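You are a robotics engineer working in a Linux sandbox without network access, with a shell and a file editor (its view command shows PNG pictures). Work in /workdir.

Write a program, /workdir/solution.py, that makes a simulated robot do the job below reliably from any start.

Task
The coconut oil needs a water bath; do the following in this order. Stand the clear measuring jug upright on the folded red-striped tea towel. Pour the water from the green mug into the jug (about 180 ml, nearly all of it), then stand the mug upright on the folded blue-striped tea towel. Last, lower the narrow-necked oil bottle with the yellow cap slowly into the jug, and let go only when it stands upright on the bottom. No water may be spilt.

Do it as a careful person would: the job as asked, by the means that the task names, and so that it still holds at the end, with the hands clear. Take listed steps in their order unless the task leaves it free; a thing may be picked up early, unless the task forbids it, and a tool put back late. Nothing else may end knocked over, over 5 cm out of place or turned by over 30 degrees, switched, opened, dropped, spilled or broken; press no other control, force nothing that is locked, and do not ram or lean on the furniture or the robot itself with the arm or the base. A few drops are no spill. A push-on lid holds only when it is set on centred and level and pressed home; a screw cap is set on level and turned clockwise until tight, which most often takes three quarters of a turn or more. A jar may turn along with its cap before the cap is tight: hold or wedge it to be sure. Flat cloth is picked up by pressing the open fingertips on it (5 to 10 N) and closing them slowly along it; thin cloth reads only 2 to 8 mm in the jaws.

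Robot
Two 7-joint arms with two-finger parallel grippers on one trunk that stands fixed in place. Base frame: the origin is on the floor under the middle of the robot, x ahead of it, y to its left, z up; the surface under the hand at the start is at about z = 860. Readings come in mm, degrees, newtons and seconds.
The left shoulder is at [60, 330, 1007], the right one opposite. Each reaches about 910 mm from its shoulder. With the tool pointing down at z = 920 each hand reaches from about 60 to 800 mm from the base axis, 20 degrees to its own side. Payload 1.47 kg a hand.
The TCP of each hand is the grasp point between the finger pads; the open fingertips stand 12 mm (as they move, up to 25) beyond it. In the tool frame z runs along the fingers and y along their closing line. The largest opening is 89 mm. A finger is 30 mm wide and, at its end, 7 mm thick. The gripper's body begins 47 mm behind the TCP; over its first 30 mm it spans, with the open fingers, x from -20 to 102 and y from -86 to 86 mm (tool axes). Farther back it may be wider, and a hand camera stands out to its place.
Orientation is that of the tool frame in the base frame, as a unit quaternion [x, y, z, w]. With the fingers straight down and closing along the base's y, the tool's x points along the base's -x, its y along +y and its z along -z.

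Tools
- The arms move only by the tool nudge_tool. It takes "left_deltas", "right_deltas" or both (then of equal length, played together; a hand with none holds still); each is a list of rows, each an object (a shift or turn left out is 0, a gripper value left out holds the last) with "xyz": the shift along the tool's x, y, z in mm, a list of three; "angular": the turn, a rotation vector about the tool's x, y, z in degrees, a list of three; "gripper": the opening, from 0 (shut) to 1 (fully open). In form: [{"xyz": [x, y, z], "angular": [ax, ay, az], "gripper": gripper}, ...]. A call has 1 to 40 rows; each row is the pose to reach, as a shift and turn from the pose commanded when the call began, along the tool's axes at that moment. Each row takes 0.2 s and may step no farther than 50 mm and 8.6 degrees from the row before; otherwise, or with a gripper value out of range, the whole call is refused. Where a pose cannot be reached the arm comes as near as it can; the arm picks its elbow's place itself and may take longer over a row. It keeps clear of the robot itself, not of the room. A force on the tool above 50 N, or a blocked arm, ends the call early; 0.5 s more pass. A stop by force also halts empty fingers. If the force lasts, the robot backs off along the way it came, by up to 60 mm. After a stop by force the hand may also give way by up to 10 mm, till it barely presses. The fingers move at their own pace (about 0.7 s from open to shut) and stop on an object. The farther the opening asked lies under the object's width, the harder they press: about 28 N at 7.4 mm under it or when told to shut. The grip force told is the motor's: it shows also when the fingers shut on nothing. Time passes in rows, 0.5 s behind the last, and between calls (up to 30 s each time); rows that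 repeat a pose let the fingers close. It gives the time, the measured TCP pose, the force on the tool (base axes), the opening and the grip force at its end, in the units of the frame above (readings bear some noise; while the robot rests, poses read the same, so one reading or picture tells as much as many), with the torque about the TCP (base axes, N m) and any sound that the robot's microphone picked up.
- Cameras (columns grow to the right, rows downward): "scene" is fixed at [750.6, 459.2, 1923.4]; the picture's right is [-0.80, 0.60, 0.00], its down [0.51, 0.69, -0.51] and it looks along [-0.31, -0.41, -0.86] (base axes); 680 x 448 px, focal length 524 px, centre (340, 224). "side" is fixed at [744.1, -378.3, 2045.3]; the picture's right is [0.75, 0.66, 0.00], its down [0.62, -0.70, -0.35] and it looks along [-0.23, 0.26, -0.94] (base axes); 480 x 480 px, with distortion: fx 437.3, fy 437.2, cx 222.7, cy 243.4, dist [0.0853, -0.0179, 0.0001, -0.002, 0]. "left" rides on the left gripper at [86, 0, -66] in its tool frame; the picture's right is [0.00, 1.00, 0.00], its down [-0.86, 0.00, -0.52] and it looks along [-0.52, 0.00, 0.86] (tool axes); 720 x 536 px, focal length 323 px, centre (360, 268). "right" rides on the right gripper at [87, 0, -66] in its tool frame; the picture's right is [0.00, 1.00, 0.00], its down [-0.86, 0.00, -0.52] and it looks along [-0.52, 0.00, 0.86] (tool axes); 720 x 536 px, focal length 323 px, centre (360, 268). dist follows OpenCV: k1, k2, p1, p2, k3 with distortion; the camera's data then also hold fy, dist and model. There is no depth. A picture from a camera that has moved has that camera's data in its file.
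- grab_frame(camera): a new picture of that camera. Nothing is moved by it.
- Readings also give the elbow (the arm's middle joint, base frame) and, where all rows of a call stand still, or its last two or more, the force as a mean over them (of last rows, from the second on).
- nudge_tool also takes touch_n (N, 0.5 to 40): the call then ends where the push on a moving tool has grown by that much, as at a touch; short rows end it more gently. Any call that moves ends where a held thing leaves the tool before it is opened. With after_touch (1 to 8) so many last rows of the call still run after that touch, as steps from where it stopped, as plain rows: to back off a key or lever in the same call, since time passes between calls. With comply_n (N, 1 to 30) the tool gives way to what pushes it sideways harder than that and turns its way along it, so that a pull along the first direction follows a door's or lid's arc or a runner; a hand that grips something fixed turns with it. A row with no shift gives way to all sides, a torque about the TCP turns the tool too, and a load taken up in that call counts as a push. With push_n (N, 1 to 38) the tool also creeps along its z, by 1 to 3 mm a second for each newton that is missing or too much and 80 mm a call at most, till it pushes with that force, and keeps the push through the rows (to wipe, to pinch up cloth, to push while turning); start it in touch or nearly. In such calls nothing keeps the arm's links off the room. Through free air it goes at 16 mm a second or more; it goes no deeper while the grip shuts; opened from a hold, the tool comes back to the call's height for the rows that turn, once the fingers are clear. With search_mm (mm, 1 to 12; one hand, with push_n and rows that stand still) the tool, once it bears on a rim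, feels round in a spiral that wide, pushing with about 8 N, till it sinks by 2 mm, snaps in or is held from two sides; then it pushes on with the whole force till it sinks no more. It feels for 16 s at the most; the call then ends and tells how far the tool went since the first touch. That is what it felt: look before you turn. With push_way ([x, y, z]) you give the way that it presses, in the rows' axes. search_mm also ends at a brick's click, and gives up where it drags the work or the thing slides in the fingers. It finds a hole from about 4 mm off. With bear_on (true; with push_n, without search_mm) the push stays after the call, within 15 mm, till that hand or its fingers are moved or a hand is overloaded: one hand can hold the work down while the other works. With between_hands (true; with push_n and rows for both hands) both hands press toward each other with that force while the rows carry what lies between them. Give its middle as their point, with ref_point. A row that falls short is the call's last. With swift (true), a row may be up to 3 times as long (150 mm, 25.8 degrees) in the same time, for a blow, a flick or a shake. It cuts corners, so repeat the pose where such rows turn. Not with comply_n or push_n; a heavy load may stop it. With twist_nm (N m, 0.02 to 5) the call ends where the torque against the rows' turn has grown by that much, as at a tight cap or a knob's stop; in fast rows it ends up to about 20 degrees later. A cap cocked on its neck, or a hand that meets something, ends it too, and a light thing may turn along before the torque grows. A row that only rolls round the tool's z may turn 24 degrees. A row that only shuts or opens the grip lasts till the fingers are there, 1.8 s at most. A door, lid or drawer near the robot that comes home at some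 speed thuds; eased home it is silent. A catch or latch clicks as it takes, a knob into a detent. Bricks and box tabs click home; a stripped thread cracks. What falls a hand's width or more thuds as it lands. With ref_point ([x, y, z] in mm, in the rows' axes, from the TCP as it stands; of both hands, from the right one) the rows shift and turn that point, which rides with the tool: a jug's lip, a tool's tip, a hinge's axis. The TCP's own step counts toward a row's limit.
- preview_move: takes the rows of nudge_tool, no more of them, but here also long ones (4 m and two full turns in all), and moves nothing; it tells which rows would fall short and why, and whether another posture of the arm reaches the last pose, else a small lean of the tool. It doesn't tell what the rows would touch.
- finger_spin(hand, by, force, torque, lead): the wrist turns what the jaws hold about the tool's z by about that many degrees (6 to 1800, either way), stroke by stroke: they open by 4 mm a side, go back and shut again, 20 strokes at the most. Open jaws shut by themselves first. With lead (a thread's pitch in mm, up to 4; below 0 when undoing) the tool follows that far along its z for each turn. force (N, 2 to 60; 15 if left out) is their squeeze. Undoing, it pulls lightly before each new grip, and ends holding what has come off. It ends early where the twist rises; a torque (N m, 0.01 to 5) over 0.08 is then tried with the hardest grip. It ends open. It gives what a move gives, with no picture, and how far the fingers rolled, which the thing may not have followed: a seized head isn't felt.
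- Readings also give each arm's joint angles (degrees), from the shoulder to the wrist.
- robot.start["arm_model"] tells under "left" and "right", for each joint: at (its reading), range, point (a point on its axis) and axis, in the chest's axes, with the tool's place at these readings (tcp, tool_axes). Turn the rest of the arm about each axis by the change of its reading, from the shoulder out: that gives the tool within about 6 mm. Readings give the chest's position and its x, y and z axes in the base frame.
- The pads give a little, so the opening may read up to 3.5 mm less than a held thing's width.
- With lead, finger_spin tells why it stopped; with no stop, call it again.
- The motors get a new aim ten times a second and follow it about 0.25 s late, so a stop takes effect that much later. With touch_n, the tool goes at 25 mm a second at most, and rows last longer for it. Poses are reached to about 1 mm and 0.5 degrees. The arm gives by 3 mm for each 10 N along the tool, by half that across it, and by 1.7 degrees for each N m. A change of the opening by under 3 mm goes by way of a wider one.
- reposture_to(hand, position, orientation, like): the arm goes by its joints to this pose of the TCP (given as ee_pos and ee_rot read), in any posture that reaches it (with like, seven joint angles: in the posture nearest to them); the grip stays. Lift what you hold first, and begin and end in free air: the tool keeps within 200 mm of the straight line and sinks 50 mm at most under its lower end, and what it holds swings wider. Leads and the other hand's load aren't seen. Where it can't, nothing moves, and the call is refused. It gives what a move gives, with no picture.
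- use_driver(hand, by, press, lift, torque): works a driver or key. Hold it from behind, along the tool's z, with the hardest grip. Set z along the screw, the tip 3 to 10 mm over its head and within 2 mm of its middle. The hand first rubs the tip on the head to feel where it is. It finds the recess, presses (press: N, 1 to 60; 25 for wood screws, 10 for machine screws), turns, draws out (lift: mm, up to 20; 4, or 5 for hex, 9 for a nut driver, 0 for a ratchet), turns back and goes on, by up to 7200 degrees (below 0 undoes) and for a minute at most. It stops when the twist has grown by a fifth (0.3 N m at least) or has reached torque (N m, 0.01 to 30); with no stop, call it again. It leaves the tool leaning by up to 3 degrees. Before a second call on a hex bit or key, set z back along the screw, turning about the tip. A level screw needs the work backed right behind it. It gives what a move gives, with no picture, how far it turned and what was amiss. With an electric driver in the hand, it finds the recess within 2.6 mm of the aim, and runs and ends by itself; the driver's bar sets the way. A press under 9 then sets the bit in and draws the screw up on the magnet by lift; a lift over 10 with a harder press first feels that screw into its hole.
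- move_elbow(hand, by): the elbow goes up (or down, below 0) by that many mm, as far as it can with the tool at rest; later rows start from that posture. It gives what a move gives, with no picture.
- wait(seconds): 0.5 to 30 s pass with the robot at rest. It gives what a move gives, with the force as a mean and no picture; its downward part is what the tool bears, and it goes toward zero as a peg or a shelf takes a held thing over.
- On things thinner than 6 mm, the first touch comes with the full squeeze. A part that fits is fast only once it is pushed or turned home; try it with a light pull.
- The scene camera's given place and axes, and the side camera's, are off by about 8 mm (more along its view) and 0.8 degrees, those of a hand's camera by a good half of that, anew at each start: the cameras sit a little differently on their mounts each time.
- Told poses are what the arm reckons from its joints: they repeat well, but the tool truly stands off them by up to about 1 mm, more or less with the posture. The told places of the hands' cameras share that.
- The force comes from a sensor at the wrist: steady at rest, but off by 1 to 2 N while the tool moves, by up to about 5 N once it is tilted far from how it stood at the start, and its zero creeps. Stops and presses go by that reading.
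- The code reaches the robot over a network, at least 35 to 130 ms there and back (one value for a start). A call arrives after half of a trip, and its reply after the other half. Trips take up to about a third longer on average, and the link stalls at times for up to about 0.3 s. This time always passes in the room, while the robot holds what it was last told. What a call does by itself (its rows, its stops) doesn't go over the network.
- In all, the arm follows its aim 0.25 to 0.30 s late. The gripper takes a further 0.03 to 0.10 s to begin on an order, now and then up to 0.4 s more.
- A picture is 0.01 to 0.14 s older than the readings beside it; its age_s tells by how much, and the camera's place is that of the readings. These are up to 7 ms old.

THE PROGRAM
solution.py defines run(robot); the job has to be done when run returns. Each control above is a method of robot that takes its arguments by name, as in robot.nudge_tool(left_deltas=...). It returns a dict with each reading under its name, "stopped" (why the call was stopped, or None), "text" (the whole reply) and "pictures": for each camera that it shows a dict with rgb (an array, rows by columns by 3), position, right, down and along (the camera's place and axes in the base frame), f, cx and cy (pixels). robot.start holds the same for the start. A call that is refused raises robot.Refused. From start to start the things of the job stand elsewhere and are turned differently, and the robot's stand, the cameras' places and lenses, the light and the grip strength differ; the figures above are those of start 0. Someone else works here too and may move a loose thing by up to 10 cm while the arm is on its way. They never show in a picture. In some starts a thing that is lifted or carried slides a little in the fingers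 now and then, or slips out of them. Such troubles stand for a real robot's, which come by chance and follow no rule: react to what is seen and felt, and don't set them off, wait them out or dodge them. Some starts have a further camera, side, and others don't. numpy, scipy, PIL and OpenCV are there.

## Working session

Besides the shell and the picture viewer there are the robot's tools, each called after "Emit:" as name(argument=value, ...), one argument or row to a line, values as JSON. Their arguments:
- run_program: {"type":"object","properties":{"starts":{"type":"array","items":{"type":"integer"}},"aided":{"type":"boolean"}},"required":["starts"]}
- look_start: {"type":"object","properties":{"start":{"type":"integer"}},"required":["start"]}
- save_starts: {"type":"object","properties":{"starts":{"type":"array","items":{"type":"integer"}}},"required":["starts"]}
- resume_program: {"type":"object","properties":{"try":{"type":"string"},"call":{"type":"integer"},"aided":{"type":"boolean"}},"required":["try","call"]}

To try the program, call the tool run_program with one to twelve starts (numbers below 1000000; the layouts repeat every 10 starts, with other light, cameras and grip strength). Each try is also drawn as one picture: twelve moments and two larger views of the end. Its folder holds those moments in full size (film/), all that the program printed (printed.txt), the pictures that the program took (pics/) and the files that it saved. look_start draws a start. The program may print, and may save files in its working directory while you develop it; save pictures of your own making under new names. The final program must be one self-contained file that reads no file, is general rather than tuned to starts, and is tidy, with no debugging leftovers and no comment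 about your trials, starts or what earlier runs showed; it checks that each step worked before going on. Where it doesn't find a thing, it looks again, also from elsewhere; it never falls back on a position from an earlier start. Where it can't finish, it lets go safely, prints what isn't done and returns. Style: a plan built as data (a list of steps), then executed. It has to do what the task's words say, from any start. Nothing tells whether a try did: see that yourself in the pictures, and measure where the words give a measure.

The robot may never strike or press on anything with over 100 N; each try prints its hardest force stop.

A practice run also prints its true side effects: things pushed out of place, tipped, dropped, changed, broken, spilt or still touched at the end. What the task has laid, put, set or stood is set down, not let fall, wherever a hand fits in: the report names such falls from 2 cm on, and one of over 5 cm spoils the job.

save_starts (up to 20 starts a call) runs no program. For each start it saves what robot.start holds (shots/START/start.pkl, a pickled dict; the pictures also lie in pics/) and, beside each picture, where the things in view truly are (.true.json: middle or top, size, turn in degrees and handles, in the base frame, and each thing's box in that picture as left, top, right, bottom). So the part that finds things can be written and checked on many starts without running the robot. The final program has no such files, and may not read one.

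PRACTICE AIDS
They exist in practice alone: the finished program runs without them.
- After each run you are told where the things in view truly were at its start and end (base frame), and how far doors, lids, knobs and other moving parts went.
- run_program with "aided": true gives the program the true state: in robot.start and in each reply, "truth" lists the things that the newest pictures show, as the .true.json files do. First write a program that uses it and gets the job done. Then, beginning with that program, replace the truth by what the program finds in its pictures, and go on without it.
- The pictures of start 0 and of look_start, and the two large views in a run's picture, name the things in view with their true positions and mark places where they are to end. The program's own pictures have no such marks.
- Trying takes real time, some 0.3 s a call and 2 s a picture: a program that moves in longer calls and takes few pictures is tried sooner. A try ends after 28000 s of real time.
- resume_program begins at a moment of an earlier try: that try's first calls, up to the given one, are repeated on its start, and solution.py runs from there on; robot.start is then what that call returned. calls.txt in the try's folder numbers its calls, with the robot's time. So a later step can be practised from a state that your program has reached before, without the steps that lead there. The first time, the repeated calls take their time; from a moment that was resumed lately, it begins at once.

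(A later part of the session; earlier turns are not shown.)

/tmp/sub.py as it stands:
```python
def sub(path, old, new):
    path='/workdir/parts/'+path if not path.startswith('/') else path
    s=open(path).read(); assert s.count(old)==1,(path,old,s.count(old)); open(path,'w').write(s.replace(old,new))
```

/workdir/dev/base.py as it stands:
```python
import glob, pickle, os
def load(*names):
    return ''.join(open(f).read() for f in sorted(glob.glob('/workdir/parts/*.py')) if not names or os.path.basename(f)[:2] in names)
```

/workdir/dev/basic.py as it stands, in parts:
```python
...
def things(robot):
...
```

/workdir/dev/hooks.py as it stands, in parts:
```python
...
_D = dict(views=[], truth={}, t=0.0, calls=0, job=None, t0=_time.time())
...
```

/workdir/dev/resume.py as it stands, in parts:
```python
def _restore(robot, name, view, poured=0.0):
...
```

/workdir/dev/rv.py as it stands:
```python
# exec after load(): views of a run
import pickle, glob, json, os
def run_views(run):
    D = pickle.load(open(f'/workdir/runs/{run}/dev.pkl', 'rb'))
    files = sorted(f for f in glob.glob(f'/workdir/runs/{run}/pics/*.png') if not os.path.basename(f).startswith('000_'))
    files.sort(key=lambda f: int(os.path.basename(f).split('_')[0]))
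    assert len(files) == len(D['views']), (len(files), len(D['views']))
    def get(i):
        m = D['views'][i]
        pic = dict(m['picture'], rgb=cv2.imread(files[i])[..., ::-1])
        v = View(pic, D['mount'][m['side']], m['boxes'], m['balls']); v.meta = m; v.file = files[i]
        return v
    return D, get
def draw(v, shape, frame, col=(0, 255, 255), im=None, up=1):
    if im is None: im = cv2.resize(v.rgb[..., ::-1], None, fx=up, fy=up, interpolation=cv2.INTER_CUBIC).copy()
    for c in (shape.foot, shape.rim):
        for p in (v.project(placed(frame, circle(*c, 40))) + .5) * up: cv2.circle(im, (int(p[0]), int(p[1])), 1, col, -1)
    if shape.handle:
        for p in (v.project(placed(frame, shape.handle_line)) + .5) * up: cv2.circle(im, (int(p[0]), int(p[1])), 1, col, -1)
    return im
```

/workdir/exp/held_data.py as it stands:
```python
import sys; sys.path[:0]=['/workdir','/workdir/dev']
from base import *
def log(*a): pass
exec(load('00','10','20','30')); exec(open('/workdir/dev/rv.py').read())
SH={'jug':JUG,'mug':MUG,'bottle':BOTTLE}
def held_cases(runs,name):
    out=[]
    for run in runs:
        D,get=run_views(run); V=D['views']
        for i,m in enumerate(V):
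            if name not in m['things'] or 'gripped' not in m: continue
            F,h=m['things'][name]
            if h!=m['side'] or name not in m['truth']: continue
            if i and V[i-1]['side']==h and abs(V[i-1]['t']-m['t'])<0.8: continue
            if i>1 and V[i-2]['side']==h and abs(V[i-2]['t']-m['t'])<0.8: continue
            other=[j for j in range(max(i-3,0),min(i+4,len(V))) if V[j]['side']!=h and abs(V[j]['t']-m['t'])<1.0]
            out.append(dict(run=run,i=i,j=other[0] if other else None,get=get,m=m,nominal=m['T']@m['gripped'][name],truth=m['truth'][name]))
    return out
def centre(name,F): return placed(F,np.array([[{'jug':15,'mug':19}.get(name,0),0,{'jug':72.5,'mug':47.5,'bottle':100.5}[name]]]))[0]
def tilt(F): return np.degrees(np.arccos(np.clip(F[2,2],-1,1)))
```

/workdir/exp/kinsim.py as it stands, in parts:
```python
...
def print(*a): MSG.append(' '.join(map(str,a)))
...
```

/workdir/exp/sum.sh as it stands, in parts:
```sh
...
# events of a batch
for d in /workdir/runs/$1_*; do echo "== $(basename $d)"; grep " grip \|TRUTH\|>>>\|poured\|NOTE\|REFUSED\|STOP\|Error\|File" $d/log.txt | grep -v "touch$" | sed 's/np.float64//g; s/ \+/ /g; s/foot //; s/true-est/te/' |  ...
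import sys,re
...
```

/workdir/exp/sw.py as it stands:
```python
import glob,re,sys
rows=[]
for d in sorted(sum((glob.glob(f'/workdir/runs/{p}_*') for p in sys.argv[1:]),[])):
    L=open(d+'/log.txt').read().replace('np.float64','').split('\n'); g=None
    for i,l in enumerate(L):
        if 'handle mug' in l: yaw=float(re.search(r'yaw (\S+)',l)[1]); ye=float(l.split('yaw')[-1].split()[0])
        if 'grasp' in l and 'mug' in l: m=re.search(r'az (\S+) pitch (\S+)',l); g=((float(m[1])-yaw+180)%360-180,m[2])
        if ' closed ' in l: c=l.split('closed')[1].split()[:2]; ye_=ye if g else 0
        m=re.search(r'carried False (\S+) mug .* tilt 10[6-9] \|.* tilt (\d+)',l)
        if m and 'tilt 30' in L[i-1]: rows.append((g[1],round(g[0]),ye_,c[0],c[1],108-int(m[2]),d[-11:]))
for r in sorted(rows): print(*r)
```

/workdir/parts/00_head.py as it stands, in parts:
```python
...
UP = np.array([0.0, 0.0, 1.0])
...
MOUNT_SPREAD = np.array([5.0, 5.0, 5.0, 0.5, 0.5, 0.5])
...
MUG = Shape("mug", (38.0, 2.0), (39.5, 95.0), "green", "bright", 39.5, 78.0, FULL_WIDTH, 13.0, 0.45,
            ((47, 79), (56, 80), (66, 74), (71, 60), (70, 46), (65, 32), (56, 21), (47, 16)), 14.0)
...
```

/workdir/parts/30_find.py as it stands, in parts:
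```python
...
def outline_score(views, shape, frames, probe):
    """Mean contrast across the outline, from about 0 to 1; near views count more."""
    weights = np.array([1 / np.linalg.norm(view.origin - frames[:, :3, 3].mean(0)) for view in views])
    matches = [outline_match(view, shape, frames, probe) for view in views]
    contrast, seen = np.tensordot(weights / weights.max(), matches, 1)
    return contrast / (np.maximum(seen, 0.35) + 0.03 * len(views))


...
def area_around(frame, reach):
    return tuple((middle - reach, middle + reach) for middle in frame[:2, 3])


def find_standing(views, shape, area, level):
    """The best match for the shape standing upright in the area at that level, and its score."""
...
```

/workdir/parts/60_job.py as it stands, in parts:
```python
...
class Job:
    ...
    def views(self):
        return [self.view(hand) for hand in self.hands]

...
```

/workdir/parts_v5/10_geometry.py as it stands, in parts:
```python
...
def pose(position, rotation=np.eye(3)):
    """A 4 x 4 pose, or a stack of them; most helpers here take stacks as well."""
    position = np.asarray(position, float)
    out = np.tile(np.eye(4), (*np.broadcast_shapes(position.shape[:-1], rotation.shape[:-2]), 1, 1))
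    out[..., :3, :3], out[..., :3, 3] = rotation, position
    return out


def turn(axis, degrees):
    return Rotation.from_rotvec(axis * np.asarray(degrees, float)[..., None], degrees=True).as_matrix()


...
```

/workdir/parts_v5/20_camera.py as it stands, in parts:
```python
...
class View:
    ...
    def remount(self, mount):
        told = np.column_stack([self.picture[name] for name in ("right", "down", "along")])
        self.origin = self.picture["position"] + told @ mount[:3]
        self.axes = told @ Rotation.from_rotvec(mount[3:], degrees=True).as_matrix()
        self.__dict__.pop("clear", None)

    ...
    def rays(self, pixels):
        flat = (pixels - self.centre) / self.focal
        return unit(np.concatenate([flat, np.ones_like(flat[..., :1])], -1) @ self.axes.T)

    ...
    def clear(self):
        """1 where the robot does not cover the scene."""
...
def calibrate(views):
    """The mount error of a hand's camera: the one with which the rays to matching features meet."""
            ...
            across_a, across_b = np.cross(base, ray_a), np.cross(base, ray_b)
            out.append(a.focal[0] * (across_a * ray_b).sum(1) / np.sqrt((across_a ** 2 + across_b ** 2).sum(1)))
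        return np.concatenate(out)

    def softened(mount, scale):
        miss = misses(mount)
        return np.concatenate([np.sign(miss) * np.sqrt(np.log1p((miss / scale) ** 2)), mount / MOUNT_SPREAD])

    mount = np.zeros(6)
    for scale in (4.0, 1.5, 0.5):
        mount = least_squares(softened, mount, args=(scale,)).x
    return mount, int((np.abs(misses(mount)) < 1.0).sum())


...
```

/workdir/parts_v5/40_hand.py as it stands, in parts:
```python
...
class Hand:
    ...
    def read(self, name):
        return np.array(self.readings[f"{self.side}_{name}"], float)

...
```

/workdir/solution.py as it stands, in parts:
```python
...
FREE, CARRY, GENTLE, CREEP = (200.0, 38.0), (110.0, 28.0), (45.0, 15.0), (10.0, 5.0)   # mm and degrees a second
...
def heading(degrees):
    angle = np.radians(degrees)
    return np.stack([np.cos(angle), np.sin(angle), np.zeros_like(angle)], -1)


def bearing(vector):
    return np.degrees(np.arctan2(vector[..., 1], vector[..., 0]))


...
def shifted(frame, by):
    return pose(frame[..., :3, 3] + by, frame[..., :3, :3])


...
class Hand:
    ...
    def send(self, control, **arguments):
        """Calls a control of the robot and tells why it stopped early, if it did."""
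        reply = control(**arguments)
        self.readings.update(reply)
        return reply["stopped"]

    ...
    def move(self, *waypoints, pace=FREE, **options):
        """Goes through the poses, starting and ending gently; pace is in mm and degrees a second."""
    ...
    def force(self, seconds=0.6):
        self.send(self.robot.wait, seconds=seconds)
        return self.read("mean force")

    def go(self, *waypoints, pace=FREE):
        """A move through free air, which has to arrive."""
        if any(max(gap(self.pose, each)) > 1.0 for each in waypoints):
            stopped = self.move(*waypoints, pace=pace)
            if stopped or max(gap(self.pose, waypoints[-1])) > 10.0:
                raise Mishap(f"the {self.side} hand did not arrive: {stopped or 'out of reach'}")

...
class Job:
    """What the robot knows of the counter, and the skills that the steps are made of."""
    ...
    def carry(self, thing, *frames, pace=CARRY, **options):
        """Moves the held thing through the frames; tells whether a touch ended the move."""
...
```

```bash
cd /workdir; F='s/np.float64//g; s/ \+/ /g; s/true-est/te/'; echo 34;  grep -n -v "scores\|towel red\|spot jug\|spot bottle" runs/023_start34/log.txt | sed "$F" | cut -c1-170 | sed -n '/poured/,$p' | head -60; python3 exp/sw.py 023
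```

```text
34
112:[241s #151 v47] poured [(168.19571865443424)] 106.06 
113:[241s #152 v48] grip mug foot [ 422. -102. 1075.] tilt 2 | te [ 0.8 2. -1.8] tilt 1 0.95 ((0.987068742765588), (2.721068201133878)) 
114:[246s #153 v48] carried False 77.10 mug foot [ 403. -262. 907.] tilt 0 | te [ 1.2 2.1 -1.3] tilt 1 J [ 10. 4. 3. 110. -4. 98. -6.] 
115:[246s #153 v48] STEP stand the mug on the blue towel 
116:[246s #154 v49] grip mug foot [ 403. -262. 906.] tilt 0 | te [ 0.8 2. -0.9] tilt 1 0.94 ((1.1128610074931127), (2.7628073602327863)) 
117:[246s #154 v49] carry inf (0, -135) 907.00 
118:[246s #154 v49] carry 7.61 (0, -45) 1047.00 
119:[253s #155 v49] carried False 77.40 mug foot [ 381. 140. 1047.] tilt 0 | te [ 2.2 1.3 -7.9] tilt 1 J [ 34. 32. 15. 53. 24. 105. 77.] 
120:[253s #156 v50] grip mug foot [ 381. 140. 1041.] tilt 0 | te [ 2. 1.4 -1.3] tilt 1 0.96 ((7.631003479999167), (2.5905419203491404)) 
121:[255s #157 v50] carried False 77.40 mug foot [ 380. 140. 1040.] tilt 0 | te [ 2.1 0.8 -0.8] tilt 1 J [ 34. 31. 15. 55. 24. 104. 76.] 
122:[264s #159 v50] carried False 77.40 mug foot [380. 141. 870.] tilt 0 | te [ 1.9 0.7 -1.7] tilt 1 J [34. 29. 14. 85. 24. 79. 64.] 
123: STOP #161 stopped in row 8 (right hand): touch
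124:[268s #162 v50] carried True 77.40 mug foot [380. 141. 862.] tilt 0 | te [ 1.7 1.1 -1.1] tilt 1 J [34. 29. 14. 86. 24. 78. 63.] 
125:[271s #164 v50] carried False 77.40 mug foot [380. 141. 862.] tilt 0 | te [ 2.6 1.1 -1. ] tilt 1 J [34. 29. 14. 86. 24. 78. 63.] 
126:[272s #166 v51] grip mug foot [381. 141. 861.] tilt 0 | te [ 2.4 1.1 -0.7] tilt 1 0.93 ((7.809853637819499), (2.251610185429329)) 
127:[272s #166 v51] down 1.39 True 
128:[291s #177 v53] spot mug [381.7 140.3 860. ] yaw 0 0.72 ERR [-1.3 -0.1 0. ]
130:[291s #177 v53] handle mug [381.7 140.3 860. ] yaw -179 ERR [-1.3 -0.1 0. ] yaw 0
132:[291s #177 v53] spot mug [381.7 140.3 860. ] yaw 0 0.72 ERR [-1.3 -0.1 0. ]
135:[291s #177 v53] towel blue [482. 355. 877.] yaw 54 0.72 ERR [ 2. -2. 18.]
136:[291s #177 v53] grasp left mug 16 0.39 [381.7 140.3 928.2] az -179 pitch 65 (0, 0) 
137:[304s #185 v54] spot mug [381.7 140.4 860. ] yaw 0 0.74 ERR [-1.3 0. 0. ]
139:[304s #185 v54] handle mug [381.7 140.4 860. ] yaw -179 ERR [-1.3 0. 0. ] yaw 0
140:[307s #187 v55] spot mug [380.6 140.6 860. ] yaw 0 0.64 ERR [-2.4 0.2 0. ]
142:[307s #187 v55] handle mug [380.6 140.6 860. ] yaw -179 ERR [-2.4 0.2 0. ] yaw 0
143:[313s #189 v55] closed 77.10 28.2 [0.1 0.6 0.5] [-0.1 -0. 0. ] 
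144:[315s #190 v55] carried False 77.10 mug foot [381. 141. 907.] tilt 0 | te [ 2.3 -0.1 -0.5] tilt 0 J [ 13. -0. 10. 115. 10. 88. 23.] 
145:[315s #191 v56] grip mug foot [381. 141. 907.] tilt 0 | te [ 2. -0.1 -0.4] tilt 0 0.96 ((0.19359423339078938), (0.25651770998903717)) 
149:[315s #193 v58] towel blue [470. 337. 877.] yaw 48 0.11 ERR [-10. -20. 18.]
150:[315s #193 v58] carry 0.24 (0, 0) 907.05 
151: TRUTH #194 blue [480. 357. 859.] -> [493. 427. 859.] yaw 144.0 -> 160.0 tilt 0
152:[320s #194 v58] carried False 3.80 mug foot [481. 364. 908.] tilt 0 | te [ 10.5 -60.9 -36.4] tilt 16 J [ -1. 12. -3. 100. -1. 94. -2.] 
153:>>> stand the mug on the blue towel: the mug slipped out of the fingers
154: TRUTH #195 mug [485.4 315.4 853. ] -> [481.9 305. 859. ] yaw -135.0 -> -137.0 tilt 3
155:[326s #197 v58] STEP look for what is missing 
156:[345s #210 v62] spot mug [477.2 306.9 877. ] yaw 0 0.37 ERR [-5.5 -0.3 17. ]
157:[345s #210 v62] spot mug [477. 306.9 877. ] yaw 0 0.37 ERR [-5.7 -0.3 17. ]
158:>>> look for what is missing: the mug is not seen standing
159:[345s #210 v62] STEP look for what is missing 
160:[360s #222 v66] spot mug [479.6 307.6 877. ] yaw 0 0.42 ERR [-3.1 0.4 17. ]
161:[360s #222 v66] spot mug [481. 309.4 877. ] yaw 0 0.42 ERR [-1.7 2.2 17. ]
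162:>>> look for what is missing: the mug is not seen standing
163:[360s #222 v66] STEP look for what is missing 
164:[393s #245 v70] spot mug [476.2 307.1 877. ] yaw 0 0.37 ERR [-6.5 -0.1 17. ]
165:[393s #245 v70] spot mug [479.3 314.1 877. ] yaw 0 0.36 ERR [-3.4 6.9 17. ]
166:>>> look for what is missing: the mug is not seen standing
167:[393s #245 v70] STEP look for what is missing 
168:[425s #266 v74] spot mug [477.3 306.8 877. ] yaw 0 0.37 ERR [-5.4 -0.4 17. ]
169:[425s #266 v74] spot mug [480.2 313.9 877. ] yaw 0 0.36 ERR [-2.5 6.7 17. ]
170:>>> look for what is missing: the mug is not seen standing
171:[425s #266 v74] STEP look for what is missing 
172:[440s #278 v78] spot mug [481.3 309.5 877. ] yaw 0 0.42 ERR [-1.3 2.3 17. ]
173:[440s #278 v78] spot mug [482.3 310.7 877. ] yaw 0 0.41 ERR [-0.4 3.5 17. ]
174:>>> look for what is missing: the mug is not seen standing
175:[440s #278 v78] STEP look for what is missing 
176:[471s #299 v82] spot mug [476.4 307. 877. ] yaw 0 0.39 ERR [-6.3 -0.2 17. ]
177:[471s #299 v82] spot mug [478.7 313.6 877. ] yaw 0 0.38 ERR [-3.9 6.4 17. ]
178:>>> look for what is missing: the mug is not seen standing
179:[471s #299 v82] STEP look for what is missing 
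180:[502s #320 v86] spot mug [477.4 306.8 877. ] yaw 0 0.36 ERR [-5.3 -0.4 17. ]
55 -180 -0.0 77.20 20.7 2 023_start39
55 -180 0.0 77.20 20.8 -2 023_start37
55 -180 -0.0 77.20 27.9 3 023_start30
55 -30 -2.0 78.30 22.9 -1 023_start28
55 -30 0.0 77.90 28.0 1 023_start35
55 -30 1.0 77.90 27.8 0 023_start31
55 -30 1.0 78.10 27.2 1 023_start34
55 179 -0.0 77.30 22.6 0 023_start83
55 179 0.0 77.30 28.0 -1 023_start32
```

```bash
cd /workdir; F='s/np.float64//g; s/ \+/ /g; s/true-est/te/'; for d in runs/01[3-9]_* runs/02*; do if grep -q "slipped out" $d/log.txt 2>/dev/null; then echo "== $d"; grep -B3 -A1 "slipped out" $d/log.txt | grep -v "STEP\|handle\|scores\|towel [rb]\|spot\|^--" | sed "$F" | sed 's/; the commanded pose is now the measured one//; s/J \[.*//' | cut -c1-140; fi; done
```

```text
== runs/015_start10
 TRUTH #271 blue [513. 342. 859.] -> [506. 382. 859.] yaw 121.0 -> 121.0 tilt 0
 STOP #271 stopped in row 28 (right hand): the held thing left the tool
[443s #272 v78] carried True 0.00 mug foot [510. 334. 906.] tilt 0 | te [ 34.5 -86.1 -46.3] tilt 0 
>>> stand the mug on the blue towel: the mug slipped out of the fingers
 NOTE #274 right hand out of reach, approached as far as the arm can row 5 (row 5: the arm is stretched; short by 11.0 mm and 0.0 degrees)
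== runs/019_start30
[331s #198 v64] carry 0.32 (0, 0) 907.00 
 STOP #199 stopped in row 12 (left hand): the held thing left the tool
[336s #200 v64] carried True 0.00 mug foot [516. 184. 919.] tilt 1 | te [ 20.1 0.5 -59.5] tilt 0 
>>> stand the mug on the blue towel: the mug slipped out of the fingers
== runs/019_start34
[267s #168 v50] carry 5.69 ((180.0), 120, 26.0) 907.00 
 STOP #169 stopped in row 14 (right hand): the held thing left the tool
[273s #170 v50] carried True 0.00 mug foot [ 393. -304. 910.] tilt 0 | te [-14.8 -28.7 -50.1] tilt 0 
>>> pour the mug's water into the jug: the mug slipped out of the fingers
 TRUTH #171 mug [ 390.5 -333.1 860. ] -> [ 391. -322.2 860. ] yaw -110.0 -> -129.0 tilt 0
== runs/020_start35
 STOP #146 stopped in row 11 (right hand): the held thing left the tool
[372s #147 v33] carried True 0.00 mug foot [ 456. -338. 926.] tilt 0 | te [ -0.1 8.7 -66.6] tilt 0 
>>> mishap the mug slipped out of the fingers
== runs/021_start10
[184s #113 v33] closed 77.10 27.5 [-0.2 0.5 -0.6] [ 0. -0.1 -0. ] 
 STOP #114 stopped in row 9 (right hand): the held thing left the tool
[188s #115 v33] carried True 0.00 mug foot [ 530. -530. 905.] tilt 0 | te [ -5.8 8.1 -45.8] tilt 0 
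>>> pour the mug's water into the jug: the mug slipped out of the fingers
== runs/021_start39
[617s #381 v105] closed 77.20 20.7 [ 0.8 0.9 -0.4] [-0.1 0. -0.1] 
 STOP #382 stopped in row 9 (left hand): the held thing left the tool
[622s #383 v105] carried True 0.00 mug foot [ 427. -281. 907.] tilt 0 | te [ -3. -0.7 -48. ] tilt 0 
>>> stand the mug on the blue towel: the mug slipped out of the fingers
== runs/023_start30
[213s #131 v37] closed 77.20 28.1 [-1.1 -1.3 0.6] [ 0.1 -0.1 -0.1] 
 STOP #132 stopped in row 9 (right hand): the held thing left the tool
[218s #133 v37] carried True 0.00 mug foot [ 531. -530. 907.] tilt 0 | te [ -0.5 11.1 -47.4] tilt 0 
>>> pour the mug's water into the jug: the mug slipped out of the fingers
== runs/023_start34
[315s #193 v58] carry 0.24 (0, 0) 907.05 
 TRUTH #194 blue [480. 357. 859.] -> [493. 427. 859.] yaw 144.0 -> 160.0 tilt 0
[320s #194 v58] carried False 3.80 mug foot [481. 364. 908.] tilt 0 | te [ 10.5 -60.9 -36.4] tilt 16 
>>> stand the mug on the blue towel: the mug slipped out of the fingers
 TRUTH #195 mug [485.4 315.4 853. ] -> [481.9 305. 859. ] yaw -135.0 -> -137.0 tilt 3
== runs/023_start39
[175s #116 v36] carry 21.15 ((240.0), 200, 38.0) 907.66 
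 STOP #117 stopped in row 9 (right hand): the held thing left the tool
[180s #118 v36] carried True 0.00 mug foot [ 489. -285. 908.] tilt 0 | te [-10.1 -81.5 -48.3] tilt 0 
>>> pour the mug's water into the jug: the mug slipped out of the fingers
```

```bash
cd /workdir; export OMP_NUM_THREADS=1; python3 - <<'E'
exec(open('/workdir/exp/held_data.py').read())
ims=[]
D,get=run_views('023_start36')
for i in (31,32):
    v=get(i); t=D['views'][i]['truth']['mug']; G=pose(np.r_[t[0][:2],860.],turn(UP,float(t[1])))
    f,s=find_standing([v],MUG,area_around(G,12),860.); print(f[:3,3]-G[:3,3],s,outline_score([v],MUG,G[None],3.0))
    im=draw(v,MUG,G); im=draw(v,MUG,pose(f[:3,3],G[:3,:3]),(0,0,255),im); ims.append(im)
D,get=run_views('023_start39')
for i in (41,42): ims.append(get(i).rgb[...,::-1])
cv2.imwrite('viz/a.png',np.vstack([np.hstack(ims[:2]),np.hstack(ims[2:])]))
E
```

```text
[-3.4  9.2  0. ] 0.4806526416602234 [-0.0207078]
[-4.25  9.8   0.  ] 0.5153328317864029 [0.02697046]
```

View /workdir/viz/a.png

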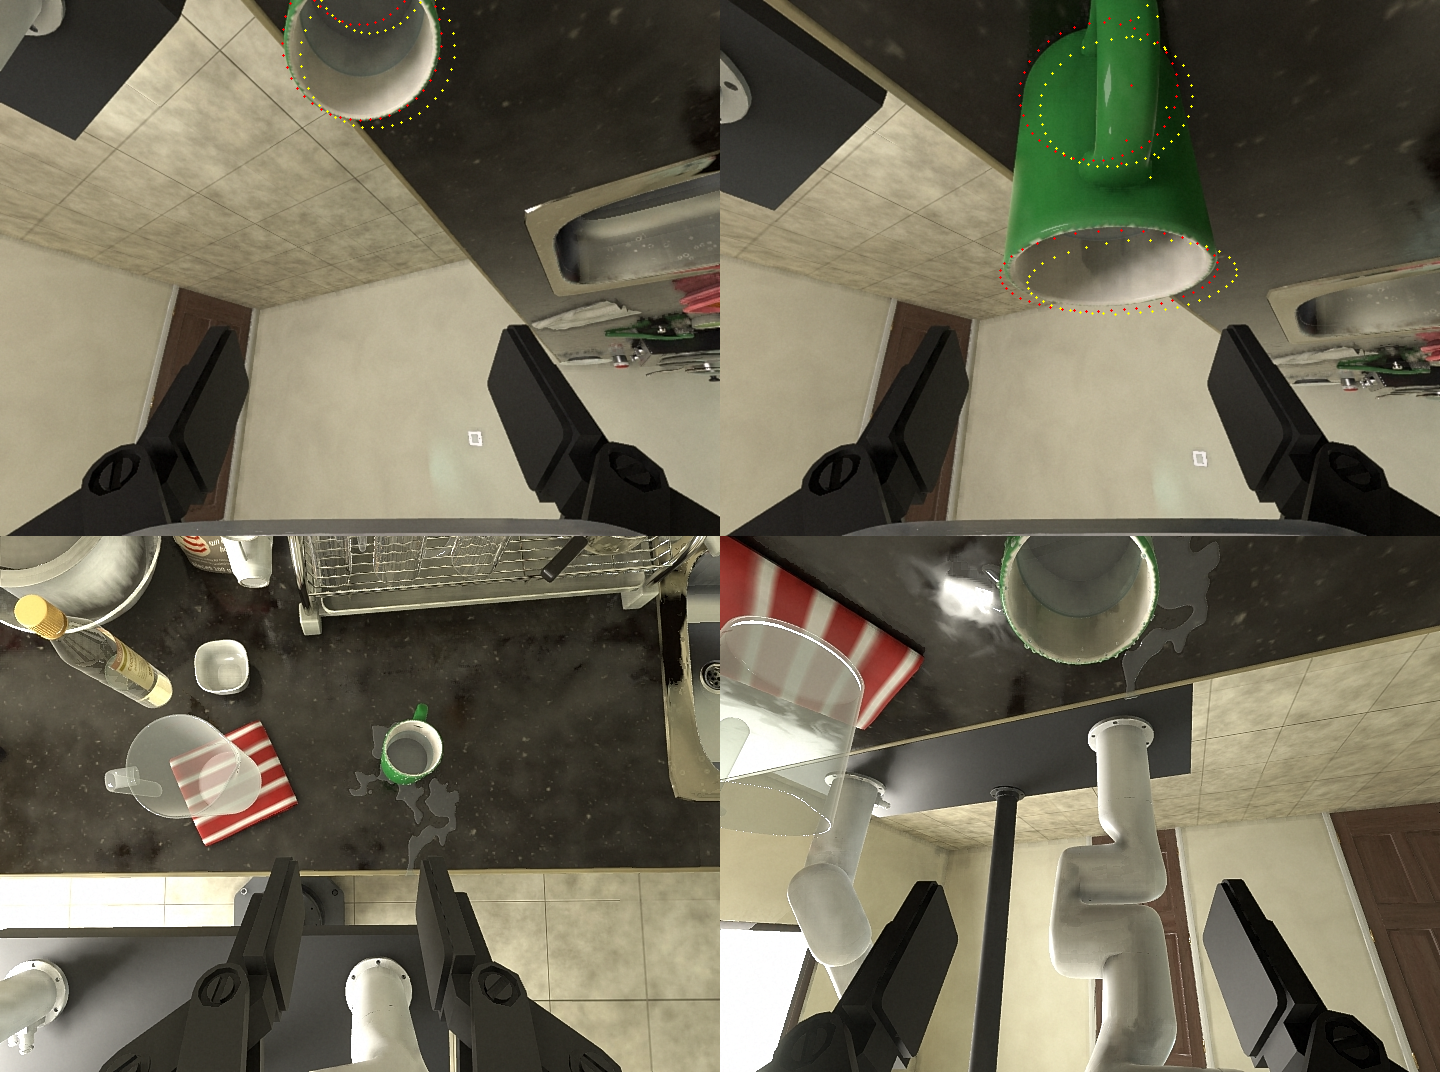

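```bash
cd /workdir; for s in 36 39 28 83 35 30 31 32 34 37 38 10 21 25 27; do for d in runs/01[4-9]_start$s runs/02[13]_start$s; do [ -f $d/log.txt ] && grep -q mount $d/log.txt && echo $(basename $d) $(grep mount $d/log.txt | sed 's/.*mount//; s/ \+/ /g'); done; done; head -22 runs/023_start36/log.txt | cut -c1-150; head -8 runs/021_start36/log.txt | cut -c1-150
```

```text
019_start36 [-0.9 -0.5 2.6 -0. -0.1 -0.1] 1804 [-3.9 3.1 -2.9 0. 0.3 0.2] 1589
021_start36 [-1.3 1.1 2.5 0.1 -0.1 -0.1] 1822 [-3.9 2.7 -3.2 0.1 0.3 0.2] 1484
023_start36 [-0.5 -0.3 2.6 -0. -0.1 -0.1] 1781 [-14.4 -3.8 -5.2 -0.5 1.1 0.2] 1383
019_start39 [ 1.2 1.7 2.1 0.5 -0.2 -0.2] 1670 [ 0.5 -3.4 -0.4 -0. -0.3 0.4] 1285
021_start39 [ 0. 2.1 2. 0.6 -0.1 -0.2] 1687 [ 2.2 -3.5 -0. 0. -0.5 0.4] 1288
023_start39 [ 0. 1.4 1.8 0.6 -0.1 -0.2] 1676 [ 0.8 -3.1 -0.4 0. -0.3 0.4] 1282
018_start28 [ 1.5 1.1 6.9 -0.2 -0.1 0.2] 1481 [ 1.3 -7.1 5. -0. -0.3 -0.1] 1796
021_start28 [ 1. 0.2 7.5 -0.3 -0. 0.2] 1498 [ 1.3 -7.7 4.7 -0.1 -0.3 -0.2] 1818
023_start28 [ 0.9 0.2 7.2 -0.2 0. 0.2] 1493 [ 1.1 -7.5 4.7 -0.1 -0.3 -0.2] 1794
021_start83 [-5.8 -4.7 -8.2 0.5 0.4 -0.3] 2026 [-0.8 -4.1 12.5 -0.4 0. 0.2] 1764
023_start83 [-5.8 -4.9 -8.2 0.5 0.4 -0.3] 1994 [ 0.1 -3.7 12.5 -0.3 -0.1 0.2] 1769
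019_start35 [-2.7 -1.3 -8.7 0.3 -0.3 0.4] 1982 [ 0.6 -2. 9.6 0.4 0.1 -0.4] 1464
021_start35 [-2.5 -1.7 -9.1 0.3 -0.3 0.4] 1980 [ 1.7 -2.7 9.6 0.4 -0. -0.5] 1475
023_start35 [-2.4 -1.9 -8.7 0.3 -0.3 0.4] 1945 [ 0.6 -2.8 9.3 0.4 0.1 -0.4] 1430
019_start30 [ 1.9 0.1 -1.6 -0.1 -0.5 -0.3] 1609 [-3.8 -3.3 9.8 -0.6 0.1 0.2] 1527
023_start30 [ 1.3 -0.1 -1.4 -0.1 -0.4 -0.3] 1563 [-4. -3.5 9.9 -0.7 0.1 0.2] 1527
019_start31 [-0.6 1.9 4.3 -0. 0.5 0.4] 2238 [-2.2 -1.5 -0.5 -0.1 -0.3 -0.1] 1391
023_start31 [-0.7 2.4 4.5 0. 0.5 0.3] 2243 [-2.1 -0.9 -0.1 -0.2 -0.3 -0.1] 1380
019_start32 [ 5.4 0.4 -1.4 -0.1 0.2 0. ] 1539 [-5.3 2.6 2.1 0.1 -0.2 -0.2] 1346
023_start32 [ 5.9 -0.3 -1.3 -0.2 0.1 0. ] 1543 [-5.5 2.3 1.8 0.1 -0.2 -0.3] 1363
019_start34 [ 4.3 1.5 -3.1 0.6 0.2 0.4] 1824 [-1. -2.7 1.3 -0.1 0. 0.2] 1457
023_start34 [ 4.4 1.1 -3.3 0.6 0.2 0.4] 1787 [-1.2 -1.6 1. 0. 0. 0.3] 1407
019_start37 [-2.2 3.2 -3.8 0.3 0.2 -0.3] 1694 [ 0.8 3.5 -3.9 -0. -0.3 -0. ] 1613
023_start37 [-2.1 3.8 -3.9 0.3 0.2 -0.4] 1611 [ 0.6 3.6 -3.2 -0.1 -0.3 -0.1] 1609
019_start38 [ -2.4 0.5 -11.1 0. 0.5 0.4] 1319 [ 0.4 -0.7 8. -0.2 -0.2 0.2] 1780
021_start38 [ -2.6 0.8 -10.7 0.1 0.5 0.4] 1428 [ 0.1 -0.8 7.9 -0.3 -0.2 0.2] 1705
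015_start10 [-3.2 2.8 -2.1 -0.1 0.2 -0.4] 2052 [-5.5 -4.2 3.4 -0.6 -0.2 0.2] 1725
018_start10 [-3.2 3. -2.1 -0.1 0.2 -0.4] 2079 [-5.6 -3.8 3.8 -0.5 -0.1 0.3] 1735
021_start10 [-3.4 2.5 -2.2 -0.1 0.2 -0.4] 2059 [-6.2 -4.4 3.5 -0.6 -0. 0.3] 1655
018_start21 [-5.5 0.6 -1.2 -0. 0.1 0.2] 1789 [ 0.2 1.3 -1.3 -0.3 0.2 -0.1] 1913
021_start21 [-4.9 -0.2 -1.4 0. 0.1 0.2] 1799 [-0.3 0.5 -1. -0.3 0.3 -0.1] 1887
018_start25 [-7.6 1. 2.8 -0.1 -0.1 -0.1] 1850 [ 1.8 3. 0.5 -0.5 -0.2 0.3] 1560
021_start25 [-7.9 1.1 2.5 -0. -0.1 -0. ] 1998 [ 2.2 2.7 0.6 -0.5 -0.2 0.4] 1516
018_start27 [-1.5 -2.1 2.4 -0.3 -0.3 -0.1] 1739 [-0.8 -0.4 0.6 -0.2 -0. 0.1] 1566
021_start27 [-1.4 -2.4 2.4 -0.4 -0.2 0. ] 1763 [-1.4 -0.1 0.2 -0.2 0. 0.2] 1573
[0s #0 v0] STEP find the things 
[39s #23 v8] mount [-0.5 -0.3  2.6 -0.  -0.1 -0.1] 1781 
[64s #40 v16] mount [-14.4  -3.8  -5.2  -0.5   1.1   0.2] 1383 
[64s #40 v16] towel red [ 430. -168.  877.] yaw 24 0.79 ERR [ 1.  2. 18.]
[64s #40 v16] towel blue [499. 366. 877.] yaw 0 0.81 ERR [ 0.  0. 18.]
[64s #40 v16] spot jug [497.6  75.3 860. ] yaw 0 0.68 ERR [0.5 0.4 0. ]
[64s #40 v16] scores 0.74 0.06 
[64s #40 v16] handle jug [497.6  75.3 860. ] yaw 159 ERR [0.5 0.4 0. ] yaw -1
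[64s #40 v16] spot mug [ 380.5 -492.   860. ] yaw 0 0.56 ERR [ 3.4 -0.4  0. ]
[64s #40 v16] scores 0.06 0.02 
[64s #40 v16] handle mug [ 380.5 -492.   860. ] yaw 54 ERR [ 3.4 -0.4  0. ] yaw -1
[64s #40 v16] spot bottle [730.3 -97.4 860. ] yaw 0 0.60 ERR [ 0.3 -0.4  0. ]
[64s #40 v16] STEP stand the jug on the red towel 
[95s #55 v18] spot jug [497.2  73.6 860. ] yaw 0 0.74 ERR [ 0.1 -1.3  0. ]
[95s #55 v18] scores 0.75 0.04 
[95s #55 v18] handle jug [497.2  73.6 860. ] yaw 159 ERR [ 0.1 -1.3  0. ] yaw -1
[95s #55 v18] spot jug [497.2  73.7 860. ] yaw 0 0.74 ERR [ 0.2 -1.2  0. ]
[95s #55 v18] spot mug [ 373.1 -490.3  860. ] yaw 0 0.59 ERR [-4.   1.3  0. ]
[95s #55 v18] spot bottle [732.3 -96.2 860. ] yaw 0 0.67 ERR [2.3 0.8 0. ]
[95s #55 v18] towel red [ 428. -170.  877.] yaw 24 0.74 ERR [-1.  0. 18.]
[95s #55 v18] towel blue [500. 358. 877.] yaw 84 0.63 ERR [ 1. -8. 18.]
[95s #55 v18] grasp left jug 16 0.41 [474.4 124.8 982. ] az 24 pitch 86 (0, 0) 
[0s #0 v0] STEP find the things 
[39s #23 v8] mount [-1.3  1.1  2.5  0.1 -0.1 -0.1] 1822 
[64s #40 v16] mount [-3.9  2.7 -3.2  0.1  0.3  0.2] 1484 
[64s #40 v16] towel red [ 430. -171.  877.] yaw 24 0.81 ERR [ 1. -1. 18.]
[64s #40 v16] towel blue [499. 366. 877.] yaw 0 0.81 ERR [ 0.  0. 18.]
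[64s #40 v16] spot jug [497.3  74.4 860. ] yaw 0 0.74 ERR [ 0.2 -0.5  0. ]
[64s #40 v16] scores 0.73 0.05 
[64s #40 v16] handle jug [497.3  74.4 860. ] yaw 159 ERR [ 0.2 -0.5  0. ] yaw -1
```

```bash
cd /workdir; export OMP_NUM_THREADS=1; cat > exp/cal1.py <<'E'
exec(open('/workdir/exp/held_data.py').read())
np.set_printoptions(precision=2,suppress=True,linewidth=200)
def pairs_of(views):
    sift = cv2.SIFT_create(2500, contrastThreshold=0.015, enable_precise_upscale=True)
    features = [sift.detectAndCompute((16 * view.grey).astype(np.uint8), view.clear.astype(np.uint8)) for view in views]
    pairs = []
    for (i,(keys_a, codes_a)), (j,(keys_b, codes_b)) in combinations(enumerate(features), 2):
        matches = np.array([(keys_a[best.queryIdx].pt, keys_b[best.trainIdx].pt)
                            for best, second in cv2.BFMatcher().knnMatch(codes_a, codes_b, k=2)
                            if best.distance < 0.72 * second.distance]).reshape(-1, 2, 2)
        pairs.append((i, j, matches[np.linalg.norm(matches[:, 0] - matches[:, 1], axis=1) > 4][:150]))
    return pairs
def misses(views,pairs,mount):
    for view in views: view.remount(mount)
    out = []
    for i, j, matches in pairs:
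        a,b=views[i],views[j]
        base, ray_a, ray_b = b.origin - a.origin, a.rays(matches[:, 0]), b.rays(matches[:, 1])
        across_a, across_b = np.cross(base, ray_a), np.cross(base, ray_b)
        out.append(a.focal[0] * (across_a * ray_b).sum(1) / np.sqrt((across_a ** 2 + across_b ** 2).sum(1)))
    return out
if __name__=='__main__':
  for run in ('023_start36','021_start36'):
    D,get=run_views(run); views=[get(i) for i in range(8,16)]; pairs=pairs_of(views)
    print(run,[ (round(float(v.picture['age_s']),2)) for v in views])
    for m in (np.array([-14.4,-3.8,-5.2,-0.5,1.1,0.2]),np.array([-3.9,2.9,-3.1,0.05,0.3,0.2]),D['mount']['right']):
        r=misses(views,pairs,m); a=np.concatenate(r)
        print(m,'cost',np.log1p((a/.5)**2).sum().round(),(abs(a)<1).sum(),len(a))
        print('  ',' '.join(f'{i}{j}:{(abs(x)<1).sum()}/{len(x)}:{np.median(x):.1f}' for (i,j,_),x in zip(pairs,r) if len(x)>12))
E
python3 exp/cal1.py; sed -n 20,42p runs/023_start36/calls.txt | tr '\n' ';'
```

```text
023_start36 [0.05, 0.04, 0.05, 0.03, 0.03, 0.04, 0.04, 0.04]
[-14.4  -3.8  -5.2  -0.5   1.1   0.2] cost 6736.0 1362 2354
   01:4/38:-20.7 02:2/33:-27.5 03:9/53:-11.1 04:8/52:1.9 05:10/58:1.2 06:14/51:1.0 07:17/74:0.4 12:124/150:-0.0 13:102/150:0.1 14:16/39:1.3 15:45/73:0.2 16:24/43:0.2 17:47/75:0.3 23:85/133:0.1 24:40/63:0.2 25:61/76:0.1 26:43/67:0.3 27:78/112:-0.0 34:11/34:2.7 35:57/87:-0.1 36:33/53:0.3 37:32/75:0.1 45:39/92:0.7 46:72/105:-0.0 47:68/141:0.3 56:115/150:-0.0 57:120/150:0.1 67:86/127:0.0
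[-3.9   2.9  -3.1   0.05  0.3   0.2 ] cost 6336.0 1500 2354
   01:11/38:-22.2 02:8/33:-28.8 03:8/53:-14.8 04:29/52:0.1 05:25/58:0.2 06:27/51:0.1 07:31/74:-0.0 12:125/150:-0.0 13:108/150:0.0 14:17/39:1.9 15:48/73:-0.1 16:26/43:0.2 17:48/75:0.1 23:83/133:0.1 24:42/63:0.2 25:57/76:-0.2 26:44/67:0.0 27:84/112:-0.2 34:12/34:2.4 35:67/87:0.1 36:32/53:0.3 37:37/75:0.3 45:50/92:0.1 46:73/105:0.1 47:86/141:0.0 56:116/150:0.0 57:121/150:-0.0 67:85/127:0.1
[-14.38  -3.84  -5.22  -0.47   1.13   0.17] cost 6731.0 1368 2354
   01:5/38:-20.9 02:4/33:-27.7 03:9/53:-11.2 04:6/52:1.7 05:12/58:1.1 06:18/51:0.9 07:22/74:0.2 12:124/150:-0.1 13:102/150:0.0 14:15/39:1.2 15:44/73:0.2 16:24/43:0.2 17:47/75:0.3 23:85/133:0.1 24:41/63:0.1 25:60/76:0.2 26:44/67:0.4 27:75/112:0.0 34:11/34:2.5 35:57/87:-0.0 36:33/53:0.3 37:32/75:0.1 45:39/92:0.5 46:70/105:-0.2 47:67/141:0.2 56:115/150:-0.1 57:120/150:0.1 67:87/127:0.0
021_start36 [0.02, 0.03, 0.02, 0.05, 0.03, 0.05, 0.03, 0.03]
[-14.4  -3.8  -5.2  -0.5   1.1   0.2] cost 6306.0 1317 2282
   01:17/53:-0.2 02:0/32:1.3 03:1/29:0.7 04:9/44:0.2 05:15/58:1.3 06:9/60:5.7 07:17/72:0.4 12:124/150:-0.0 13:98/150:-0.1 14:16/39:0.4 15:39/64:0.2 16:27/52:0.3 17:52/76:0.3 23:76/105:-0.1 24:49/72:0.1 25:35/60:0.3 26:38/66:0.0 27:76/110:-0.1 34:13/27:0.1 35:42/65:-0.0 36:24/47:-0.1 37:27/52:0.0 45:41/94:0.5 46:76/120:0.1 47:59/135:0.7 56:113/150:-0.2 57:115/150:-0.0 67:109/150:-0.1
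[-3.9   2.9  -3.1   0.05  0.3   0.2 ] cost 5838.0 1490 2282
   01:20/53:-0.7 02:10/32:0.2 03:9/29:0.1 04:25/44:0.1 05:31/58:0.4 06:21/60:5.2 07:33/72:-0.1 12:124/150:-0.0 13:99/150:-0.1 14:17/39:0.6 15:41/64:-0.0 16:30/52:0.1 17:54/76:0.1 23:75/105:-0.1 24:51/72:0.2 25:40/60:0.0 26:43/66:-0.3 27:86/110:-0.1 34:16/27:0.5 35:48/65:0.1 36:32/47:-0.0 37:32/52:0.2 45:49/94:0.1 46:77/120:0.2 47:88/135:0.0 56:117/150:-0.2 57:114/150:-0.1 67:108/150:-0.1
[-3.93  2.66 -3.18  0.07  0.33  0.17] cost 5817.0 1490 2282
   01:20/53:-0.8 02:10/32:0.1 03:9/29:-0.1 04:26/44:-0.0 05:32/58:0.3 06:21/60:5.1 07:33/72:-0.3 12:124/150:-0.0 13:98/150:-0.1 14:17/39:0.5 15:41/64:0.0 16:30/52:0.1 17:55/76:0.1 23:75/105:-0.1 24:51/72:0.2 25:38/60:0.1 26:45/66:-0.2 27:85/110:-0.1 34:15/27:0.3 35:47/65:0.2 36:32/47:0.0 37:32/52:0.1 45:50/94:-0.1 46:77/120:0.1 47:88/135:-0.0 56:117/150:-0.2 57:114/150:-0.1 67:108/150:-0.1
20 35.4 s grab_frame;21 37.1 s nudge_tool;22 37.2 s grab_frame;23 39.3 s nudge_tool;24 45.8 s nudge_tool;25 46.0 s grab_frame;26 48.8 s nudge_tool;27 49.0 s grab_frame;28 50.7 s nudge_tool;29 50.8 s grab_frame;30 52.5 s nudge_tool;31 52.6 s grab_frame;32 55.7 s nudge_tool;33 55.8 s grab_frame;34 58.5 s nudge_tool;35 58.6 s grab_frame;36 60.3 s nudge_tool;37 60.5 s grab_frame;38 62.2 s nudge_tool;39 62.3 s grab_frame;40 64.4 s nudge_tool;41 75.6 s nudge_tool;42 77.2 s reposture_to;
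```

```bash
cd /workdir; export OMP_NUM_THREADS=1; cat > exp/cal2.py <<'E'
__name__='x'; exec(open('/workdir/exp/cal1.py').read())
import time
runs=sorted(os.path.basename(p) for p in glob.glob('/workdir/runs/*') if os.path.basename(p)[:3] in sys.argv[1].split(',') and os.path.exists(p+'/dev.pkl'))
for run in runs:
    D,get=run_views(run)
    for side,o in (('left',0),('right',8)):
        views=[get(i) for i in range(o,o+8)]; pairs=pairs_of(views); t0=time.time()
        def softened(mount, scale):
            miss = np.concatenate(misses(views,pairs,mount))
            return np.concatenate([np.sign(miss) * np.sqrt(np.log1p((miss / scale) ** 2)), mount / MOUNT_SPREAD])
        def chain(m,scales):
            for s in scales: f=least_squares(softened,m,args=(s,)); m=f.x
            return f
        fits=[chain(np.zeros(6),(4,1.5,.5))]+[chain(g,(1.5,.5)) for g in np.vstack([np.zeros(6),np.diag(MOUNT_SPREAD)*1.4,-np.diag(MOUNT_SPREAD)*1.4])]
        b=min(fits,key=lambda f:f.cost)
        d=[np.linalg.norm((f.x-b.x)[:3]) for f in fits]
        print(run,side[0],b.x.round(1),'old off %.1f dcost %.0f'%(d[0],2*(fits[0].cost-b.cost)),'good',''.join('x' if x<1.5 else '.' for x in d[1:]),'%.0fs'%(time.time()-t0),flush=True)
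E
(python3 exp/cal2.py 023,019 > /tmp/a.txt & python3 exp/cal2.py 021,018 > /tmp/b.txt; wait); cat /tmp/a.txt /tmp/b.txt | sed 's/ \+/ /g' | awk '{print}' | grep -v "good xxxxxxxxxxxxx" ; cat /tmp/a.txt /tmp/b.txt | wc -l
```

```text
0Traceback (most recent call last):
  File "/workdir/exp/cal2.py", line 1, in <module>
    __name__='x'; exec(open('/workdir/exp/cal1.py').read())
                  ~~~~^^^^^^^^^^^^^^^^^^^^^^^^^^^^^^^^^^^^^
  File "<string>", line 1, in <module>
  File "<string>", line 4, in <module>
  File "<string>", line 99, in <module>
    return wrap(cls)
    return _process_class(cls, init, repr, eq, order, unsafe_hash,
                          frozen, match_args, kw_only, slots,
                          weakref_slot)
    and _is_type(type, cls, dataclasses, dataclasses.KW_ONLY,
        ~~~~~~~~^^^^^^^^^^^^^^^^^^^^^^^^^^^^^^^^^^^^^^^^^^^^^
                 _is_kw_only))):
                 ^^^^^^^^^^^^
    ns = sys.modules.get(cls.__module__).__dict__
         ^^^^^^^^^^^^^^^^^^^^^^^^^^^^^^^^^^^^^^^^
AttributeError: 'NoneType' object has no attribute '__dict__'. Did you mean: '__dir__'?
Traceback (most recent call last):
  File "/workdir/exp/cal2.py", line 1, in <module>
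    __name__='x'; exec(open('/workdir/exp/cal1.py').read())
                  ~~~~^^^^^^^^^^^^^^^^^^^^^^^^^^^^^^^^^^^^^
  File "<string>", line 1, in <module>
  File "<string>", line 4, in <module>
  File "<string>", line 99, in <module>
AttributeError: 'NoneType' object has no attribute '__dict__'. Did you mean: '__dir__'?
```

```bash
cd /workdir; export OMP_NUM_THREADS=1; sed -i "1s/.*/exec(open('\/workdir\/exp\/cal1.py').read().split('if __name__')[0])/" exp/cal2.py
(python3 exp/cal2.py 023,019 > /tmp/a.txt & python3 exp/cal2.py 021,018 > /tmp/b.txt; wait); cat /tmp/a.txt /tmp/b.txt | sed 's/ \+/ /g' | grep -v "off 0.[0-9].*good xxxxxxxxxxxxx" ; cat /tmp/a.txt /tmp/b.txt | wc -l
```

```text
80
```

```bash
cd /workdir; export OMP_NUM_THREADS=1; grep start36 /tmp/a.txt; cat > /tmp/c3.py <<'E'
exec(open('/workdir/exp/cal1.py').read().split('if __name__')[0])
D,get=run_views('023_start36'); views=[get(i) for i in range(8,16)]
for v in views: v.remount(np.zeros(6))
print(calibrate(views))
for v in views: v.remount(np.zeros(6))
pairs=pairs_of(views)
def softened(mount, scale):
    miss = np.concatenate(misses(views,pairs,mount))
    return np.concatenate([np.sign(miss) * np.sqrt(np.log1p((miss / scale) ** 2)), mount / MOUNT_SPREAD])
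m=np.zeros(6)
for s in (4,1.5,.5):
    f=least_squares(softened,m,args=(s,)); m=f.x; print(s,m,2*f.cost,f.nfev,f.status)
for g in np.vstack([np.zeros(6),np.diag(MOUNT_SPREAD)*1.4,-np.diag(MOUNT_SPREAD)*1.4]):
    m=g
    for s in (1.5,.5): f=least_squares(softened,m,args=(s,)); m=f.x
    print(m,round(2*f.cost),f.nfev,f.status)
E
python3 /tmp/c3.py
```

```text
019_start36 l [-0.8 -0.5  2.6 -0.  -0.1 -0.1] old off 0.0 dcost 0 good xxxxxxxxxxxxx 5s
019_start36 r [-3.9  3.  -2.9  0.   0.3  0.2] old off 0.0 dcost 0 good xxxxxxxxxxxxx 6s
023_start36 l [-0.5 -0.3  2.6 -0.  -0.1 -0.1] old off 0.0 dcost 0 good xxxxxxxxxxxxx 8s
023_start36 r [-4.   1.7 -3.3 -0.1  0.3  0.1] old off 0.0 dcost 0 good xxxxxxxxxxxxx 5s
(array([-14.38,  -3.84,  -5.22,  -0.47,   1.13,   0.17]), 1383)
4 [-14.19  -3.12  -4.71  -0.36   1.2    0.14] 2635.526208854945 58 2
1.5 [-14.21  -3.36  -4.54  -0.42   1.19   0.16] 4072.9208764756418 20 2
0.5 [-14.38  -3.84  -5.22  -0.47   1.13   0.17] 6534.324713702243 18 2
[-3.97  1.7  -3.29 -0.06  0.28  0.07] 6074 7 2
[-3.97  1.7  -3.29 -0.06  0.28  0.07] 6074 7 2
[-3.97  1.7  -3.29 -0.06  0.28  0.07] 6074 7 2
[-3.97  1.7  -3.29 -0.06  0.28  0.07] 6074 7 2
[-3.97  1.7  -3.29 -0.06  0.28  0.07] 6074 7 2
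[-3.97  1.7  -3.29 -0.06  0.28  0.07] 6074 7 2
[-3.97  1.7  -3.29 -0.06  0.28  0.07] 6074 7 2
[-3.97  1.7  -3.29 -0.06  0.28  0.07] 6074 7 2
[-3.97  1.7  -3.29 -0.06  0.28  0.07] 6074 7 2
[-3.97  1.7  -3.29 -0.06  0.28  0.07] 6074 7 2
[-3.97  1.7  -3.29 -0.06  0.28  0.07] 6074 7 2
[-3.97  1.7  -3.29 -0.06  0.28  0.07] 6074 7 2
[-3.97  1.7  -3.29 -0.06  0.28  0.07] 6074 7 2
```

```bash
cd /workdir; python3 - <<'E'
exec(open('/tmp/sub.py').read())
sub('20_camera.py','''    mount = np.zeros(6)
    for scale in (4.0, 1.5, 0.5):
        mount = least_squares(softened, mount, args=(scale,)).x
    return mount, int''','''    guesses = 1.5 * MOUNT_SPREAD * np.vstack([np.zeros(6), np.eye(3, 6), -np.eye(3, 6)])
    rough = min((least_squares(softened, guess, args=(1.5,)) for guess in guesses), key=lambda fit: fit.cost)
    mount = least_squares(softened, rough.x, args=(0.5,)).x
    return mount, int''')
E
cat > dev/touchtest.py <<'E'

_hooked = run
def _test(robot):
    job = Job(robot); mug = job.things[MUG]; hand = mug.holder
    print('weight', hand.force(1.0))
    job.carry(mug, shifted(mug.now, -35 * UP), pace=GENTLE)
    T = hand.pose
    for n, d in ((0.8, (60, 0, 0)), (1.2, (0, 40, 0)), (1.6, (60, 0, 0)), (2.0, (0, 0, 0))):
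        s = hand.move(pose(T[:3, 3] + d, turn(UP, 20.0 * (d[0] > 0)) @ T[:3, :3]), pace=GENTLE, touch_n=n)
        print('touch', n, bool(s), hand.pose[:3, 3] - T[:3, 3], hand.read('wrist_force'), _D['t'], hand.readings.get('left_mean force'))
    hand.go(shifted(T, -6 * UP)); print('weight', hand.force(1.0))
    R = hand.pose[:3, :3]
    way = R.T @ heading(bearing(np.cross(R[:, 1], UP)))
    rows = [{'xyz': (way * -2.0 * (i + 1)).tolist(), **({'gripper': 1.0} if i > 3 else {})} for i in range(14)]
    s = hand.send(robot.nudge_tool, left_deltas=rows, touch_n=1.6)
    print('opened', s, hand.pose[:3, 3] - T[:3, 3], hand.force(1.0))
def run(robot):
    global _run
    _restore(robot, RUN, VIEW); _run = _test
    _hooked(robot)
RUN, VIEW = '023_start34', 57
E
cat parts/*.py dev/hooks.py dev/resume.py dev/touchtest.py > solution.py
```

```text
(no output)
```

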